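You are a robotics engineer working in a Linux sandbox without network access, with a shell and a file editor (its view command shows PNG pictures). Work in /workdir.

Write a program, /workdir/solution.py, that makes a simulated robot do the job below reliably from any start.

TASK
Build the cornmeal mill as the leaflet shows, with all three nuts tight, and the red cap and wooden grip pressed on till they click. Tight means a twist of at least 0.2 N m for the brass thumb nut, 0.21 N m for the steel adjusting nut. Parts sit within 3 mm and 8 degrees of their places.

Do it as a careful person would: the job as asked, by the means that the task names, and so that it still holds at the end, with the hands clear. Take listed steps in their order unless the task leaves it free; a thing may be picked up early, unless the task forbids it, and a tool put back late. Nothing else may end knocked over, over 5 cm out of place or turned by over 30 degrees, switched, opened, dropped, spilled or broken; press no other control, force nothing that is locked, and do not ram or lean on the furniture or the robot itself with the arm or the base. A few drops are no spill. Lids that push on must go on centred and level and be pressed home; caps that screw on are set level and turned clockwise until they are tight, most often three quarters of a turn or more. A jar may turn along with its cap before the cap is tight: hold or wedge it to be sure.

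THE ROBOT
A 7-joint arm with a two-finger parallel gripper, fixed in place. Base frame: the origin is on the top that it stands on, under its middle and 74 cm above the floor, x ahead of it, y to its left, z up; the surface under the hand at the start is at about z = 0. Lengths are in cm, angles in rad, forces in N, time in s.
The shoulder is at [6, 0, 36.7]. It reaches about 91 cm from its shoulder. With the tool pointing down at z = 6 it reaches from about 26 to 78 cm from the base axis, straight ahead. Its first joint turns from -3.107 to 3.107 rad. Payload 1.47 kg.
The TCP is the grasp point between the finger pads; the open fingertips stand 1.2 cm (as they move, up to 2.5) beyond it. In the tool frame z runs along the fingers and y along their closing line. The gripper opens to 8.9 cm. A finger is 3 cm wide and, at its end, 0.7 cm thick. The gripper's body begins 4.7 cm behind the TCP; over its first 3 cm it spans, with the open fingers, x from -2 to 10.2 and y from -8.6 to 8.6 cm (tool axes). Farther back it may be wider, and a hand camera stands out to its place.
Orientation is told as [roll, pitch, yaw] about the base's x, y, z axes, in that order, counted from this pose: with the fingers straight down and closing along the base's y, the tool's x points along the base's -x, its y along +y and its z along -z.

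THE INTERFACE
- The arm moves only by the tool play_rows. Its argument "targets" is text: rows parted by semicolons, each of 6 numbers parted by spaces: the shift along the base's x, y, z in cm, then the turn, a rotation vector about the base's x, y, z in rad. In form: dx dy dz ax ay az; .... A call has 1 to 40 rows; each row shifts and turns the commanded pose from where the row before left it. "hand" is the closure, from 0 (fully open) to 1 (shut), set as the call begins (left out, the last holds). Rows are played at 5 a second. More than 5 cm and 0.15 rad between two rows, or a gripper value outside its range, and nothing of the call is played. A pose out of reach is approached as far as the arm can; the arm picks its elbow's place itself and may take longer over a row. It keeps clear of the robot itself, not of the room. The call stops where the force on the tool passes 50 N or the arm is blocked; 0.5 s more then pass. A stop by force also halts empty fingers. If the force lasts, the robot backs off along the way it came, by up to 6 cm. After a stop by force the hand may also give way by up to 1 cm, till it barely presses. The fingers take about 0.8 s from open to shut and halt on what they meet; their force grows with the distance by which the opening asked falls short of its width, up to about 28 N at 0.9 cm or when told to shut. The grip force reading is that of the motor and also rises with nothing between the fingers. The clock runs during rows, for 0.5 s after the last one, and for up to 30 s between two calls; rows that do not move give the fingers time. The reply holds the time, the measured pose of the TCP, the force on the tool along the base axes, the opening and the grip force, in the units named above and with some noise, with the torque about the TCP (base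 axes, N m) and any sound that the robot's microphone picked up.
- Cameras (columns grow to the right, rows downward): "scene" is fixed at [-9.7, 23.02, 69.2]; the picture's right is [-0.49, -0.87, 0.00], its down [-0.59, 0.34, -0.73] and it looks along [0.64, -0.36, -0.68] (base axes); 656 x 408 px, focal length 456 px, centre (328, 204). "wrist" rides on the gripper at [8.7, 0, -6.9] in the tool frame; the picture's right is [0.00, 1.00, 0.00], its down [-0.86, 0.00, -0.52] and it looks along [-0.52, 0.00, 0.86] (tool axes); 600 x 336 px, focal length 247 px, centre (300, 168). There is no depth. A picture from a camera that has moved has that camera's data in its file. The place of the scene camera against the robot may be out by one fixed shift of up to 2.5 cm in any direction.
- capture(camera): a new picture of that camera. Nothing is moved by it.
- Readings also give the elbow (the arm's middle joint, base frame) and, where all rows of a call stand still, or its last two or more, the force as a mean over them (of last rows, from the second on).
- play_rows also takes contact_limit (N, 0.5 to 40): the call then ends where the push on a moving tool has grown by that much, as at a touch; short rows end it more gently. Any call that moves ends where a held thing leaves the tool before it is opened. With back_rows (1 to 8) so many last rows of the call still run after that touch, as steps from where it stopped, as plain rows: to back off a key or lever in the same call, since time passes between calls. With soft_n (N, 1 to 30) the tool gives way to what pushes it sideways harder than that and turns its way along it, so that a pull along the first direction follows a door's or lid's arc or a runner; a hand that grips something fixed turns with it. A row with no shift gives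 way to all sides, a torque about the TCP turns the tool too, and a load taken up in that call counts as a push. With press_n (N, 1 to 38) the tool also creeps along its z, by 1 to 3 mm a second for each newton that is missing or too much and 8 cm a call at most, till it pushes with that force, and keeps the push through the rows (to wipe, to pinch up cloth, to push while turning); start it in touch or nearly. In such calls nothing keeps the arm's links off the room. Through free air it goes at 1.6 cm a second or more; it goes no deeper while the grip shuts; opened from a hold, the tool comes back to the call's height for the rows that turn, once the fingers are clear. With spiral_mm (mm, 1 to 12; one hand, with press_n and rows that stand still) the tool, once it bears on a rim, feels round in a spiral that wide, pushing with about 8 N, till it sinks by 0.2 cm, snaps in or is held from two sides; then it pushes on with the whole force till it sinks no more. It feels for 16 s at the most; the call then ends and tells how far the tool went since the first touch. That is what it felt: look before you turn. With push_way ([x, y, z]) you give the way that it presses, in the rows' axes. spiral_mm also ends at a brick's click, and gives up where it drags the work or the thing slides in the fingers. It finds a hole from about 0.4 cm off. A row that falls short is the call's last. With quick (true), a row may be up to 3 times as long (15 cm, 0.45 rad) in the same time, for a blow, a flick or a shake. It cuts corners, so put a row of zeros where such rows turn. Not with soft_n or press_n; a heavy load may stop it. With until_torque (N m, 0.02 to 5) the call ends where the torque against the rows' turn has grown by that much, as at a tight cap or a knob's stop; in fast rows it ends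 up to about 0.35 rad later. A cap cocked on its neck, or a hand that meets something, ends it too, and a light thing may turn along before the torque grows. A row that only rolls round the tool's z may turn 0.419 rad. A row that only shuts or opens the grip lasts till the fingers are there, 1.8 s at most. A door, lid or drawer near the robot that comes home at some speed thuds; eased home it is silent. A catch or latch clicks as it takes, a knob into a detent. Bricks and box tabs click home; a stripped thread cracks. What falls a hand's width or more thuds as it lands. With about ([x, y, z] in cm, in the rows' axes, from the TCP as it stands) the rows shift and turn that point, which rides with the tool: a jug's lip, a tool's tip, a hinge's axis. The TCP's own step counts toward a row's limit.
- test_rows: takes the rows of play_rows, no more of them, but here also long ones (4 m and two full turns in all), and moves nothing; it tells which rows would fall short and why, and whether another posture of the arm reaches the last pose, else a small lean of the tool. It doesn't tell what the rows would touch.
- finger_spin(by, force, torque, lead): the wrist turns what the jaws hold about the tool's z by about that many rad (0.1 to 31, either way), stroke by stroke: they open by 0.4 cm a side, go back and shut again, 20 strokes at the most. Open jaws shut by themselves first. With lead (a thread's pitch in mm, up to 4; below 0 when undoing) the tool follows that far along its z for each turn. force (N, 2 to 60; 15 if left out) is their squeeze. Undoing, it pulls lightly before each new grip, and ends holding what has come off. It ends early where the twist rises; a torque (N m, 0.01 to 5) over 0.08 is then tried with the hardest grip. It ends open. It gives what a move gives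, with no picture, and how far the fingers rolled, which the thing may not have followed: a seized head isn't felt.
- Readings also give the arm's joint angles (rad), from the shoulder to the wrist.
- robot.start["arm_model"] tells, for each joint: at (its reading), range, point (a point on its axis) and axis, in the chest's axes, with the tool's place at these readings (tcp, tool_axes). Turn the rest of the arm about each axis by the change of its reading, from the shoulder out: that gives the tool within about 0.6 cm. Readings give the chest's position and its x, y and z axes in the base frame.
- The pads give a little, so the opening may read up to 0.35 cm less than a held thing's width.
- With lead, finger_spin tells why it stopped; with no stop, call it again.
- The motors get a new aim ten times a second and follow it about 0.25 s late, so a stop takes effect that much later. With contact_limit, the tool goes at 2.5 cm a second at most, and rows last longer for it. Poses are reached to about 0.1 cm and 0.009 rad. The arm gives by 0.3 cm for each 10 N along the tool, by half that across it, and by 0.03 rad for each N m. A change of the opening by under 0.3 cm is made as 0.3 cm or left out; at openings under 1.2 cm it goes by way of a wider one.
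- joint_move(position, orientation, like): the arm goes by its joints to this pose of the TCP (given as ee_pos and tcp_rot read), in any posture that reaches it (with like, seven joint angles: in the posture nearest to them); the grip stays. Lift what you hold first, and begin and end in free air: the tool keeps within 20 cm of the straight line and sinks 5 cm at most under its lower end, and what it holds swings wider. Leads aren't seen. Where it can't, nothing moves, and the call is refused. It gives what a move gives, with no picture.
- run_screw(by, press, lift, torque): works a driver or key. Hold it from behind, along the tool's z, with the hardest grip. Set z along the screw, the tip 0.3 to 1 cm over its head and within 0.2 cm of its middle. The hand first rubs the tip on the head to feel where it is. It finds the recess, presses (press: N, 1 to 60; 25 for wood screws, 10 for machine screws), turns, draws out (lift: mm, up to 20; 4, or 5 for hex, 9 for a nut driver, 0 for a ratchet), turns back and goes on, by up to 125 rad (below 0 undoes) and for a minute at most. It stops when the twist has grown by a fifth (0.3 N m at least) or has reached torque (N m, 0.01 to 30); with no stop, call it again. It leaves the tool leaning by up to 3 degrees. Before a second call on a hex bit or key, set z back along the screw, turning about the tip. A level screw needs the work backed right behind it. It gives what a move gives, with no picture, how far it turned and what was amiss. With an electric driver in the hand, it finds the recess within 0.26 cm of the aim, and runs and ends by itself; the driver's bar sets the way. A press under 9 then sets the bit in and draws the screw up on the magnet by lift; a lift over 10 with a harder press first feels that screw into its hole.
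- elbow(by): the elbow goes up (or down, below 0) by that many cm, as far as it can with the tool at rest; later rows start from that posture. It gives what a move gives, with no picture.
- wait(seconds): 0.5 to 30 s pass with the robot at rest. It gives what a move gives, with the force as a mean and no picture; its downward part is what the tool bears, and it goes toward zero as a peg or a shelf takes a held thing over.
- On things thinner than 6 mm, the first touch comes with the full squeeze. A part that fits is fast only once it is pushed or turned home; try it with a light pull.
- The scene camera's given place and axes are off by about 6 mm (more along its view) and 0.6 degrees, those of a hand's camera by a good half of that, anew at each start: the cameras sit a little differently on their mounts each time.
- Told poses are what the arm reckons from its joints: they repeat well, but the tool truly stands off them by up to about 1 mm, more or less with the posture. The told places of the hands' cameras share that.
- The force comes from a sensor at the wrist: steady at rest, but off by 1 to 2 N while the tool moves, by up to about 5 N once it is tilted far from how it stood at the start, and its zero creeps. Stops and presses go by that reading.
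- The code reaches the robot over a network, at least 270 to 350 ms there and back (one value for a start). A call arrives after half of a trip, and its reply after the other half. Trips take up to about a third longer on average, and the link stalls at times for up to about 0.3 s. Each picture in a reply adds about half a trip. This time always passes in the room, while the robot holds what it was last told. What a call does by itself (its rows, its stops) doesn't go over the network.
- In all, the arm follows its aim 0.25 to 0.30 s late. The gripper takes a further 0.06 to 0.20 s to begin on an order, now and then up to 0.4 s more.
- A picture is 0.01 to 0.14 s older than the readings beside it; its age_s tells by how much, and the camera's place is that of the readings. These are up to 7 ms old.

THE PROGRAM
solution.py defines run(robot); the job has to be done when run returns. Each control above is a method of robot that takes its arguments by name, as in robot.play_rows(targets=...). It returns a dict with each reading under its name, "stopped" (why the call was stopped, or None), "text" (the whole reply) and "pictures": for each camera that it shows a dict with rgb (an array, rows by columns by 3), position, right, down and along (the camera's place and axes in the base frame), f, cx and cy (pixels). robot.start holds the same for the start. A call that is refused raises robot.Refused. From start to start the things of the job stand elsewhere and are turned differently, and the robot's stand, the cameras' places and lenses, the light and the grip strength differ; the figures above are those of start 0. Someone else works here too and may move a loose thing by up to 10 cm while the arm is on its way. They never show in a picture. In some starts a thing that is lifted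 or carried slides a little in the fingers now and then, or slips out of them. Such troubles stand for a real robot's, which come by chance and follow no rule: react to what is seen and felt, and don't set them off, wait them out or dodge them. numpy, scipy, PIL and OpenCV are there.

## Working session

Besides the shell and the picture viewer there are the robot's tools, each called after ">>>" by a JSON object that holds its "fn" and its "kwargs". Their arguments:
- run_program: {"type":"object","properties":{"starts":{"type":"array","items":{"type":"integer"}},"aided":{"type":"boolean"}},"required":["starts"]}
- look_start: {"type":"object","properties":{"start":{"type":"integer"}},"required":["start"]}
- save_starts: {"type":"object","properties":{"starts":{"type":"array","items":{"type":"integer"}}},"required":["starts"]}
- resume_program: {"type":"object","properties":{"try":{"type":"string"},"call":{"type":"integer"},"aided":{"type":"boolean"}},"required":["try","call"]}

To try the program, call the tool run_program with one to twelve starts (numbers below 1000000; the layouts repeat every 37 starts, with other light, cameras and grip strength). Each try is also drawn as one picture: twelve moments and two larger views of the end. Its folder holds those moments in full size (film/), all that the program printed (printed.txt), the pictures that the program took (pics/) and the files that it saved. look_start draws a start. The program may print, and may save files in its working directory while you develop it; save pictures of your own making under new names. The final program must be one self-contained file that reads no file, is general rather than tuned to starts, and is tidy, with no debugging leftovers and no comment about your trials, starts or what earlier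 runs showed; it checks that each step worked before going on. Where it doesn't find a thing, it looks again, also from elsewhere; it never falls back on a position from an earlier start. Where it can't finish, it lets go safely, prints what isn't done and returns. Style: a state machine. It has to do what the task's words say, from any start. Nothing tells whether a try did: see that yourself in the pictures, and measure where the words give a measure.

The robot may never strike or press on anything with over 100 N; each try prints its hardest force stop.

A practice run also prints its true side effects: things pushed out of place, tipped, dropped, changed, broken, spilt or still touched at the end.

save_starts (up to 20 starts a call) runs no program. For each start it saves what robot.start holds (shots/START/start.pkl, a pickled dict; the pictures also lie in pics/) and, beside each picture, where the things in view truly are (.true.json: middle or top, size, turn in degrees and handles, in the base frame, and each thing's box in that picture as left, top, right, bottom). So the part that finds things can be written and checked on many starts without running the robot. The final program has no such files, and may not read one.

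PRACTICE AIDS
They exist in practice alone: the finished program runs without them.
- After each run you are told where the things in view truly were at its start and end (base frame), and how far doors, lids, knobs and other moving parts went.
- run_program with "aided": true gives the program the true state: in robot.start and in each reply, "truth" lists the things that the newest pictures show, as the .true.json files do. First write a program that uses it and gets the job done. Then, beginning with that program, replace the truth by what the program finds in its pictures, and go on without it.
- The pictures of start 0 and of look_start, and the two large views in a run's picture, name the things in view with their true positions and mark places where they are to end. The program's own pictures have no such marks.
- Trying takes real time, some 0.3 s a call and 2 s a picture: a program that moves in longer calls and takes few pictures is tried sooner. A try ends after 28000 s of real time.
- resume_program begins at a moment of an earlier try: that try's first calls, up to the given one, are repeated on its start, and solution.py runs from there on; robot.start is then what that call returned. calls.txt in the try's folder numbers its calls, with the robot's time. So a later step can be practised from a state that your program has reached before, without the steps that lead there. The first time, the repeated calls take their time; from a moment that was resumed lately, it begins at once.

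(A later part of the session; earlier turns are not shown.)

```bash
cd /workdir && ls && wc -l src/*.py
```

```text
__pycache__
build.sh
d1.py
d2.py
d3.py
d4.py
d5.py
dev_spy.py
dev_tail.py
dims.py
e1.py
ed.py
ev.py
final_049.py
geo.py
hand.py
he.pkl
holds.pkl
kin.py
lg.sh
ly.sh
mont.py
o1.txt
o2.txt
ov.py
pf.py
pics
runs
sb.sh
sec.sh
shots
solution.py
src
src_046
src_v1
start0
t1.py
t2.py
t3.py
t4.py
t5.py
t6.py
t7.py
t8.py
t9.py
tw.sh
u1.py
u2.py
u3.py
u4.py
u5.py
u6.py
v
v.png
vt.py
w1.py
x1.py
x2.py
xlib.py
y1.py
y2.py
y3.py
y4.py
y5.py
y6.out
y6.py
z.png
z1.py
z2.py
z3.py
z4.py
    78 src/a_head.py
   153 src/b_solids.py
   184 src/c_models.py
   327 src/d_vision.py
    99 src/e_world.py
   305 src/f_arm.py
   328 src/g_plan.py
   157 src/h_scout.py
   545 src/i_job.py
  2176 total
```

```bash
cd /workdir && cat src/i_job.py
```

```text
# ---------------------------------------------------------------- the job

PATIENCE, MOST_STATES = 8, 100
TIGHT, STILL_TIGHT, WELL_TIGHT = 0.23, 0.25, 0.29


class Job:
    """A state machine: each state is a method that does its part and names the next state."""

    def __init__(self, robot):
        self.arm, self.world = Arm(robot), World()
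        self.pilot = Pilot(self.arm, self.arm.kinematics, self.world)
        self.planner, self.scout = Planner(self.pilot), Scout(self.pilot)
        self.done, self.states, self.setbacks, self.tries, self.clicks, self.misses = 0, 0, 0, 0, 0, []
        self.thing = self.plan = self.views = self.origin = self.held = self.seat = self.proud = None

    def run(self, state="survey"):
        while state != "stop":
            try:
                print('==', state, self.step.kind.name if self.done < len(STEPS) else '')  #D
                hook(self, state)  #D
                state = getattr(self, state)()
            except Setback as setback:
                print(f"{state}: {setback}")
                self.setbacks += 1
                state = setback.retry if self.base else "survey"
            self.states += 1
            if state != "stop" and (self.setbacks > PATIENCE or self.states > MOST_STATES):
                state = "finish"

    # what the states share

    @property
    def step(self):
        return STEPS[self.done]

    @property
    def name(self):
        return self.step.kind.name

    @property
    def base(self):
        return self.world.first(BASE)

    @property
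    def load(self):
        return self.thing.kind.shape, self.held

    def carried(self):
        """The held thing's pose."""
        return self.arm.tool @ self.held

    def holding(self):
        width = self.plan.grasp.width
        return abs(self.arm.opening - width + 0.1) < min(0.45, 0.3 + width / 10)

    def expect_held(self):
        if not self.holding():
            raise Setback(f"the {self.name} has left the fingers")

    def carry(self, frame):
        """Carries the held part to a pose, and sees there how it sits in the fingers."""
        self.pilot.travel(frame @ inv(self.held), self.load, (self.thing,))
        self.expect_held()
        return self.watch()

    def watch(self):
        view = self.arm.look()
        self.held, agreed = track_hold(self.thing.kind, self.plan.grasp, self.held, view)
        self.thing.frame = view.tool @ self.held
        if agreed < 0.25 and self.thing.kind is not DOWEL and not self.plan.then and self.setbacks < 4:
            raise Setback(f"the {self.name} sits askew in the fingers")
        return view

    def lower(self, seat, bottom, gates):
        """Lowers the held part along the upright line through `seat`, to the height `bottom` or to a stop. It goes
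        slowly through each gate. Tells whether it met a stop."""
        for gate in [gate for gate in gates if bottom < gate < self.carried()[2, 3] + 0.05] + [bottom + 0.3]:
            if self.carried()[2, 3] > gate + 0.45 and self.guide(seat, gate + 0.3, 0.45, 5):
                return True
            if self.guide(seat, max(bottom, gate - 0.5), 0.08, 3.5):
                return True
        return False

    def guide(self, seat, height, step, limit):
        """Takes the held part to a height on the upright line through `seat`. Where it binds on the spindle, it is
        twisted to and fro as it goes on. Tells whether it met a stop."""
        arm = self.arm

        def tool_at(level, turn=0.0):
            return nudged(seat, (0, 0, level - seat[2, 3], 0, 0, turn)) @ inv(self.held)

        while arm.line(tool_at(height), step, contact_limit=limit):
            level = self.carried()[2, 3]
            if self.seat is None or not self.holding() or not self.step.may_bind(level):
                return True
            way = np.clip(height - level, -0.5, 0.5)
            twists = (0.25, 0.25), (0.75, -0.25), (1.0, 0.0)
            if any(arm.line(tool_at(level + share * way, turn), contact_limit=8) for share, turn in twists):
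                arm.line(tool_at(self.carried()[2, 3]))
            print('wriggled', level, self.carried()[2, 3])  #D
            if (self.carried()[2, 3] - level) * np.sign(way) < 0.15:
                return True
        return False

    def let_go(self):
        """Opens the fingers without first easing the push, and draws them off the part."""
        arm, thing, grasp = self.arm, self.thing, self.plan.grasp
        frame, tool = self.carried(), arm.tool
        thing.frame = upright(*frame[:3, 3], yaw_of(frame))
        arm.grip(grasp.loose)
        self.held = None
        arm.line(shifted(tool, frame[:3, :3] @ grasp.way * 2.5), 0.7)

    def sight(self, frame, aside):
        """Carries the part to over `frame`, or up to `aside` beside it so as to leave the seat in view. Returns the
        view from there and the base's pose as it appears in it."""
        tool = frame @ inv(self.held)
        back = np.cross(tool[:3, 1], UP)
        back *= np.sign(back @ (tool[:3, 3] - apply(tool, CAMERA_MOUNT[:3, 3]))) / norm(back)
        obstacles, spot = self.pilot.obstacles((self.thing,)), frame
        for distance in np.arange(aside, 0, -1.0)[::-1]:
            joints = self.pilot.kinematics.solve(shifted(tool, distance * back))
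            if joints is None or self.pilot.room_at(joints, round(self.arm.opening, 1), self.load, obstacles) < 0.8:
                break
            spot = shifted(frame, distance * back)
        view = self.carry(spot)
        seen, agreed, _ = locate(BASE, self.base.frame, [view], self.world.screens(self.base), 0.1, 0.005, 0.05, 0.002)
        print('base', round(agreed, 2), seen[:3, 3] - self.base.position, rotvec(seen[:3, :3] @ self.base.frame[:3, :3].T))  #D
        if agreed < 0.35:
            raise Setback("the mill base is not where it was")
        return view, seen

    # finding and taking a part

    def survey(self):
        self.scout.survey()
        self.setbacks = 0
        return "choose"

    def choose(self):
        """Plans how to take the next part to its seat, or else to a handier place."""
        loose = self.world.loose(self.step.kind)
        if not loose:
            return "seek"
        for planning in (lambda thing: self.planner.to_seat(thing, thing.frame, self.step),
                         lambda thing: self.planner.parking(thing, self.step), self.planner.relaying):
            for thing in loose:
                plan = planning(thing)
                if plan:
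                    self.thing, self.plan, self.origin = thing, plan, thing.frame
                    return "approach"
        self.thing, self.origin = loose[0], loose[0].frame
        return "drag"

    def drag(self):
        """Drags a part that can't be taken into the open, with the shut fingers on its top."""
        arm, thing = self.arm, self.thing
        tool, way = self.planner.dragging(thing) or (None, None)
        if tool is None:
            self.give_up_part(thing.frame)
            raise Setback(f"the {self.name} can't be reached", "seek")
        arm.grip(0)
        self.pilot.travel(shifted(tool, -7 * tool[:3, 2]))
        if self.scout.confirm(thing, [arm.look()]):
            arm.line(shifted(tool, -0.6 * tool[:3, 2]), 0.45, contact_limit=4)
            if arm.line(shifted(tool, -0.4 * UP), 0.08, contact_limit=3):
                arm.shift(way, 0.2, press_n=4, push_way=[0, 0, -1])
                thing.frame = shifted(thing.frame, way)
            arm.shift(0.4 * UP)
            arm.shift(-7 * tool[:3, 2])
            self.scout.confirm(thing, [arm.look()])
        raise Setback(f"the {self.name} was out of reach", "choose")

    def seek(self):
        if not self.scout.seek(self.step.kind, None if self.origin is None else self.origin[:3, 3]):
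            self.setbacks += 2
            raise Setback(f"the {self.name} is not in sight", "seek")
        return "choose"

    def just_over(self):
        """The tool's pose on its way to the grasp at which the pads are just clear of the part."""
        thing, grasp = self.thing, self.plan.grasp
        overlap = thing.kind.height - apply(grasp.frame, pads(grasp.loose).skin)[:, 2].min()
        return thing.frame @ shifted(grasp.frame, np.clip(overlap + 0.5, 2, 4) * grasp.way)

    def approach(self):
        """Comes down over the part in two stages, and sees at each that it is still there."""
        arm, thing, grasp = self.arm, self.thing, self.plan.grasp
        arm.grip(grasp.loose)
        try:
            self.pilot.travel(thing.frame @ shifted(grasp.frame, 6 * grasp.way))
        except Setback:
            self.shun(thing.frame)
            raise
        self.views = [arm.look()]
        if not self.scout.confirm(thing, self.views):
            raise Setback(f"the {self.name} is not where it was", "choose")
        self.scout.refresh(self.views[0], thing.position)
        if arm.line(self.just_over(), 1.0, contact_limit=5):
            self.shun(thing.frame)
            raise Setback(f"the fingers met something over the {self.name}")
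        self.views.append(arm.look())
        if not self.scout.confirm(thing, self.views):
            arm.shift(5 * UP)
            raise Setback(f"the {self.name} is not where it was", "choose")
        return "grasp"

    def grasp(self):
        """Takes the part, sees how it sits in the fingers, and lifts it."""
        arm, thing, grasp = self.arm, self.thing, self.plan.grasp
        if arm.line(self.just_over()) or arm.line(thing.frame @ grasp.frame, 0.3, contact_limit=5):
            self.shun(thing.frame)
            raise Setback(f"the fingers met something on their way to the {self.name}")
        arm.grip(0)
        held, agreed = measure_hold(thing, grasp, self.views[-1], arm.look(), self.world.screens(thing))
        print('held', round(agreed, 2), (inv(grasp.frame) - held)[:3, 3], rotvec(held[:3, :3] @ grasp.frame[:3, :3]))  #D
        if not self.holding() or agreed < (0.05 if thing.kind is DOWEL else 0.2):
            if arm.opening < 0.1 and any(norm(thing.position - place) < 0.5 for place in self.misses):
                self.world.mirages.append((thing.kind, thing.position))
                self.world.things.remove(thing)
            self.misses.append(thing.position)
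            arm.grip(grasp.loose)
            raise Setback(f"the fingers have missed the {self.name}")
        self.held, self.origin, self.seat, self.tries = held, arm.tool @ held, None, 0
        arm.shift(3 * UP, 0.5)
        self.expect_held()
        return "park" if self.plan.then else "slide" if thing.kind is BOX else "aim"

    def park(self):
        """Sets the part down at a handier place."""
        spot = self.plan.poses[-1]
        self.carry(shifted(spot, 3 * UP))
        self.lower(spot, spot[2, 3] - 0.3, ())
        self.expect_held()
        self.let_go()
        self.thing.frame = spot
        return self.plan.then

    def relocate(self):
        self.scout.relocate()
        return "choose"

    # putting it in its place

    def aim(self):
        """Finds the seat exactly, and brings the part over it."""
        step, (over, last) = self.step, self.plan.poses
        view, seen = self.sight(shifted(over, UP), min(step.kind.shape.high[1], 3.5) + 1.5)
        gate = step.gates[0] if step.kind is LOWER else step.gates[-1]
        point, yaw = apply(seen, (*step.seat[:2, 3], gate)), yaw_of(last) + yaw_of(seen) - yaw_of(self.base.frame)
        if step.rider:
            rider = self.world.first(step.rider[0])
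            guess = seen @ inv(self.base.frame) @ rider.frame
            frame, agreed, _ = locate(rider.kind, guess, [view], self.world.screens(rider), 0.1, 0.1)
            print('rider', round(agreed, 2), frame[:3, 3] - guess[:3, 3], round(wrap(yaw_of(frame) - yaw_of(guess)), 3))  #D
            frame = frame if agreed > 0.25 else guess
            point = apply(frame @ step.rider[1], (0, 0, gate - rider.position[2]))
            if step.kind is CRANK:
                yaw += wrap(yaw_of(frame) - yaw, UPPER.period)
        self.seat = upright(*point[:2], point[2] - gate + step.seat[2, 3], yaw)
        if self.arm.line(shifted(self.seat, (over[2, 3] - step.seat[2, 3] + 1.0) * UP) @ inv(self.held), 1.0):
            raise Setback(f"the {self.name} does not get over its seat")
        return "insert"

    def is_on(self):
        """Whether the held part is through its last gate, and far enough down to be let go."""
        step = self.step
        depth = step.gates[-1] - step.seat[2, 3]
        allowed = depth - 0.25 if step.finish != "check" else step.short + np.clip(depth - step.short - 0.35, 0.3, 0.7)
        print('lowered', self.carried()[:3, 3] - self.seat[:3, 3], self.arm.force)  #D
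        return self.carried()[2, 3] < self.seat[2, 3] + allowed

    def insert(self):
        """Lowers the part on to its seat. Where it lands on a rim, it feels round for the way in."""
        step, seat, arm = self.step, self.seat, self.arm
        gates = [gate + seat[2, 3] - step.seat[2, 3] for gate in step.gates]
        goal, idle, self.clicks = shifted(seat, step.short * UP), arm.force, arm.clicks
        turns = [turn / step.key for turn in (0.1, -0.2, 0.3, -0.4)] if step.key else []
        for attempt in range(7):
            touched = self.lower(seat, goal[2, 3] - (0.0 if step.short else 0.3), gates)
            self.expect_held()
            if touched and step.kind is DOWEL:
                arm.press(arm.aim, 14, (goal @ inv(self.held))[2, 3] + 0.2, idle)
            if not self.is_on():
                self.watch()
            height = self.carried()[2, 3]
            if not self.is_on():
                arm.play([np.zeros(6)] * 2, press_n=6, spiral_mm=5 if attempt else 3, push_way=[0, 0, -1])
                self.expect_held()
            now = self.carried()
            if norm((now - self.seat)[:2, 3]) > 0.75:
                raise Setback(f"the {self.name} has slid off its seat")
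            if self.is_on():
                self.proud = THREAD_RUN
                return "screw" if step.finish == "screw" else "align" if step.kind is CRANK else "release"
            arm.shift(0.5 * UP, 0.2)
            if now[2, 3] < height - 0.15:
                seat = upright(*now[:2, 3], seat[2, 3], yaw_of(now))
            elif turns and height < gates[-1] + 0.4:
                seat = seat @ upright(yaw=turns.pop(0))
            elif attempt:
                break
            arm.line(shifted(seat, (self.carried()[2, 3] - seat[2, 3]) * UP) @ inv(self.held), 0.3)
        raise Setback(f"the {self.name} does not go on")

    def align(self):
        """Turns the crank to its place clockwise. That takes up its play, in which the nut would drag it along."""
        arm, place = self.arm, self.carried()[:3, 3] + 0.05 * UP
        for turn in (HEX_PLAY + 0.02, 0.012):
            arm.line(upright(*place, yaw_of(self.base.frame) + turn) @ inv(self.held), turn=0.02)
        return "release"

    def release(self):
        self.let_go()
        return self.step.finish

    def slide(self):
        """Puts the scoop box into the slot as far as the hand can take it."""
        arm = self.arm
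        self.sight(shifted(self.plan.poses[0], 9.0 * UP), 0.0)
        first, *others = [frame @ inv(self.held) for frame in self.plan.poses]
        stopped = arm.line(shifted(first, 2 * UP), 1.0, contact_limit=5) or arm.line(first, 0.4, contact_limit=5)
        inside = not stopped
        for tool in others:
            stopped = stopped or arm.line(tool, 0.3, contact_limit=5)
        self.expect_held()
        if stopped and norm(arm.tool[:3, 3] - others[-1][:3, 3]) > 0.5:
            if inside:
                arm.line(first, 0.5, contact_limit=10)
            raise Setback("the scoop box does not go into the slot")
        self.seat = self.base.frame @ self.step.seat
        return "release"

    def push(self):
        """Pushes the scoop box home with shut fingers."""
        arm, base = self.arm, self.base.frame
        start, end = (inv(base) @ self.thing.frame)[1, 3] - KNOB_END - 0.7, self.step.seat[1, 3] - KNOB_END
        others, options = self.pilot.obstacles((self.thing,)), []
        for turn in range(4):
            axes = hand_axes(turn * PI / 2)
            half, cost = (PAD_HALF, 0.0) if turn % 2 else (FINGER_BACK, 1.0)
            tools = [base @ pose((0, y - half, 2.0 + fingertip(0)), axes) for y in (start, end + 0.09)]
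            options.append((cost + sum(self.planner.strain(tool, (0.0,), others, 3.0) for tool in tools), turn, tools))
        cost, _, (first, last) = min(options)
        if cost == math.inf:
            raise Setback("there is no room to push the scoop box", "finish")
        arm.grip(0)
        self.pilot.travel(shifted(first, 2.5 * UP))
        stopped = arm.line(first, 0.5, contact_limit=5)
        way = base[:3, 1]
        if not stopped and not arm.line(shifted(last, -0.5 * way), 0.3, contact_limit=8 + 3 * self.setbacks):
            arm.line(last, 0.06, contact_limit=8 + 3 * self.setbacks)
        short = (last - arm.tool)[:3, 3] @ way
        print('pushed', short)  #D
        arm.shift(3 * UP if stopped else 0.3 * UP - 0.8 * way, 0.4)
        self.thing.frame = shifted(self.seat, -(short + 1.0 if stopped else short) * way)
        if (stopped or short > 0.25) and self.setbacks < 3:
            raise Setback("the scoop box is not home")
        return "check"

    # making it fast

    def regrip(self):
        """Takes the nut anew at the start of a stroke. Returns the twist that is read with open fingers."""
        arm, grasp = self.arm, self.plan.grasp
        start = upright(*self.seat[:3, 3] + self.proud * UP, yaw_of(self.plan.poses[-1])) @ grasp.frame
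        arm.grip(grasp.loose)
        if self.held is None:
            self.pilot.travel(shifted(start, 2.5 * UP))
            arm.line(start, 0.3, contact_limit=5)
        arm.turn((yaw_of(start) - yaw_of(arm.aim) + 1.0) % (2 * PI) - 1.0)
        arm.line(start)
        idle, self.held = arm.twist, inv(grasp.frame)
        arm.grip(0)
        if not self.holding():
            arm.grip(grasp.loose)
            self.give_up_part(self.seat)
            raise Setback(f"the {self.name} is not on its thread")
        return idle

    def screw(self):
        """Runs the nut down, stroke by stroke, till it turns stiffly."""
        stroke = self.plan.stroke
        while self.proud > -0.35:
            self.regrip()
            if self.arm.turn(-stroke, 0.4 if self.proud > 0.25 else 0.12, LEAD * stroke, until_torque=0.14):
                return "tighten"
            self.proud -= LEAD * stroke
        self.proud = THREAD_RUN
        raise Setback(f"the {self.name} does not take the thread")

    def tighten(self, enough=WELL_TIGHT):
        """Turns the nut in small steps till two readings of the twist are well over what counts as tight."""
        arm, twists = self.arm, [0.0]
        for _ in range(3):
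            idle = self.regrip()
            for _ in range(int(min(1.3, self.plan.stroke) / 0.04)):
                arm.turn(-0.04)
                twists = sorted(twists + [arm.twist - idle])
                if twists[-2] > enough:
                    break
            print('twists', np.round(twists[-5:], 2), self.proud)  #D
            if not 0.12 < twists[-2] <= enough:
                break
        if twists[-2] <= 0.12:
            self.proud -= LEAD
            return "screw"
        self.let_go()
        if twists[-2] < TIGHT:
            raise Setback(f"the {self.name} is not tight", "tighten")
        return "line_up" if self.step.kind is STEEL_NUT else "advance"

    def line_up(self):
        """Sees that the nut has left the crank in line with the base. If it has not, the crank is turned by its pin,
        and the nut is tried again."""
        arm, crank, heading = self.arm, self.world.first(CRANK), yaw_of(self.base.frame)
        error = wrap(heading - yaw_of(crank.frame)) if self.scout.find_turn(crank) else 0.0
        wanted = upright(*crank.position, heading + 0.02 + 0.25 * np.clip(error, -0.08, 0.2))
        plan = self.planner.best(CRANK, crank.frame, PIN_GRASPS, [wanted], CRANK.period, (crank,))[1]
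        if abs(error) < 0.03 or plan is None or self.setbacks > 3:
            return "advance"
        arm.grip(plan.grasp.loose)
        self.pilot.travel(shifted(crank.frame @ plan.grasp.frame, 4 * UP))
        if not arm.line(crank.frame @ plan.grasp.frame, 0.3, contact_limit=5):
            arm.grip(0)
            arm.line(wanted @ plan.grasp.frame, 0.15, contact_limit=15)
            arm.grip(plan.grasp.loose)
            crank.frame = wanted
        arm.shift(4 * UP)
        raise Setback("the crank was not in line", "try_nut")

    def try_nut(self):
        return self.tighten(STILL_TIGHT)

    def press(self):
        """Presses the part home with shut fingers: a dowel to the bottom of its hole, the others till they click."""
        arm, thing, kind = self.arm, self.thing, self.step.kind
        tool = self.planner.presser(thing, [self.seat[:3, 3] + kind.height * UP], PRESSING_LEANS)
        if tool is None:
            raise Setback(f"there is no room to press the {self.name}", "finish")
        proud = max(0.0, thing.position[2] - self.seat[2, 3])
        self.pilot.travel(shifted(tool, (proud + 2.0) * UP))
        arm.grip(0)
        idle = arm.force
        touched = (arm.line(shifted(tool, (proud + 0.4) * UP), 0.4, contact_limit=4)
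                   or arm.line(shifted(tool, -0.5 * UP), 0.06, contact_limit=4))
        if touched and (kind is DOWEL or arm.clicks == self.clicks):
            arm.press(tool, min(46, 42 + 2 * self.setbacks), tool[2, 3] - 0.5, idle)
        proud = arm.tool[2, 3] - tool[2, 3]
        print('pressed', arm.clicks - self.clicks, arm.tool[:3, 3] - tool[:3, 3], arm.force)  #D
        arm.line(shifted(tool, proud * UP), 0.3)
        arm.shift(2 * UP)
        if not touched:
            self.give_up_part(self.seat)
            raise Setback(f"the {self.name} is not on its seat")
        if proud > 0.3 or kind is not DOWEL and arm.clicks == self.clicks and self.setbacks < 3:
            raise Setback(f"the {self.name} is not home")
        return "advance"

    def check(self):
        """Sees that the part sits where it belongs; in doubt, from other sides too. Where the pictures show it neither
        there nor near by, what was felt as it went on stands."""
        thing, kind, place = self.thing, self.thing.kind, self.seat[:3, 3]
        self.arm.shift(np.clip(SPINDLE_TOP + 5.5 - self.arm.tool[2, 3], 0, 6) * UP)
        views, twists, guess = [self.arm.look()], [0.0, 1.3, -1.3], upright(*place, yaw_of(thing.frame))
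        while True:
            frame, agreed, _ = locate(kind, guess, views, self.world.screens(thing), 0.3, 0.1, 0.2, 0.05)
            off, inward = frame[:3, 3] - place, self.base.frame[:3, 1]
            if kind is BOX:
                off = min(0.0, off @ inward) * inward
            print('check', round(agreed, 2), off, round(wrap(yaw_of(frame) - yaw_of(guess)), 3), round(lean_of(frame), 3))  #D
            if agreed > 0.3 and norm(off[:2]) < 0.27 and abs(off[2]) < 0.5:
                thing.frame = upright(*place, yaw_of(frame))
                return "advance"
            if not twists:
                break
            views += self.scout.view_of(place + kind.height / 2 * UP, 22, twists.pop(0), (0.0, 0.3, 0.6))
        if kind is BOX and agreed > 0.3:
            thing.frame = shifted(self.seat, off)
            raise Setback("the scoop box is not home")
        if self.world.search([kind], views, place, 25, fallen=True):
            self.give_up_part(self.seat)
            raise Setback(f"the {self.name} is not on its seat")
        return "advance"

    def advance(self):
        thing = self.thing
        thing.frame, thing.fitted = upright(*self.seat[:3, 3], yaw_of(thing.frame)), True
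        self.done, self.states, self.setbacks, self.misses, self.planner.shunned = self.done + 1, 0, 0, [], []
        self.origin = self.seat = None
        return "choose" if self.done < len(STEPS) else "finish"

    # when something has gone wrong

    def shun(self, *frames):
        """Has the planner keep from the present grasp on the part in these poses."""
        self.planner.shunned += [frame @ self.plan.grasp.frame for frame in frames]

    def give_up_part(self, frame):
        """Forgets the part at hand, so that it will be looked for round about a pose."""
        self.world.things.remove(self.thing)
        self.origin, self.held, self.seat = upright(*frame[:2, 3]), None, None

    def recover(self):
        """Gets the hand clear. A part that is still in the fingers is tried again and then put back; one that has
        fallen is looked for; one that is on its guide is made fast."""
        arm, step = self.arm, self.step
        if self.held is not None:
            frame = self.carried()
            guided = (self.seat is not None and norm((frame - self.seat)[:2, 3]) < 0.6
                      and frame[2, 3] < (step.gates + (0,))[0] - 0.2)
            top = step.gates[0] + 1.5 if guided else frame[2, 3] + 2.0
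            if self.holding() and not (self.guide(frame, top, 0.45, 8) and guided) and self.holding():
                self.seat, self.tries = None, self.tries + 1
                if self.tries % 2:
                    return "park" if self.plan.then else "slide" if step.kind is BOX else "aim"
                self.shun(self.origin, self.plan.poses[-1])
                self.plan = Plan(self.plan.grasp, [self.origin], "relocate")
                return "park"
            if guided:
                self.let_go()
                self.thing.frame, self.proud = shifted(self.seat, step.short * UP), THREAD_RUN
            else:
                self.give_up_part(frame)
        arm.shift(np.clip(14 - arm.tool[2, 3], 3, 8) * UP, 1.0, contact_limit=8)
        return "choose" if self.seat is None else step.finish

    def finish(self):
        """Sets down what is held, takes the hand clear, and tells what is not done."""
        arm = self.arm
        if self.held is not None and self.holding():
            if self.seat is None:
                with contextlib.suppress(Setback):
                    self.carry(shifted(self.origin, 3 * UP))
                arm.shift(-self.carried()[2, 3] * UP, 0.5, contact_limit=4)
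            self.let_go()
        arm.shift(max(0.0, 33 - arm.tool[2, 3]) * UP, 1.0, contact_limit=8)
        missing = ", ".join(step.kind.name for step in STEPS[self.done:])
        print(f"Not done: {missing}." if missing else "The mill is built.")
        return "stop"


def run(robot):
    Job(robot).run()
```

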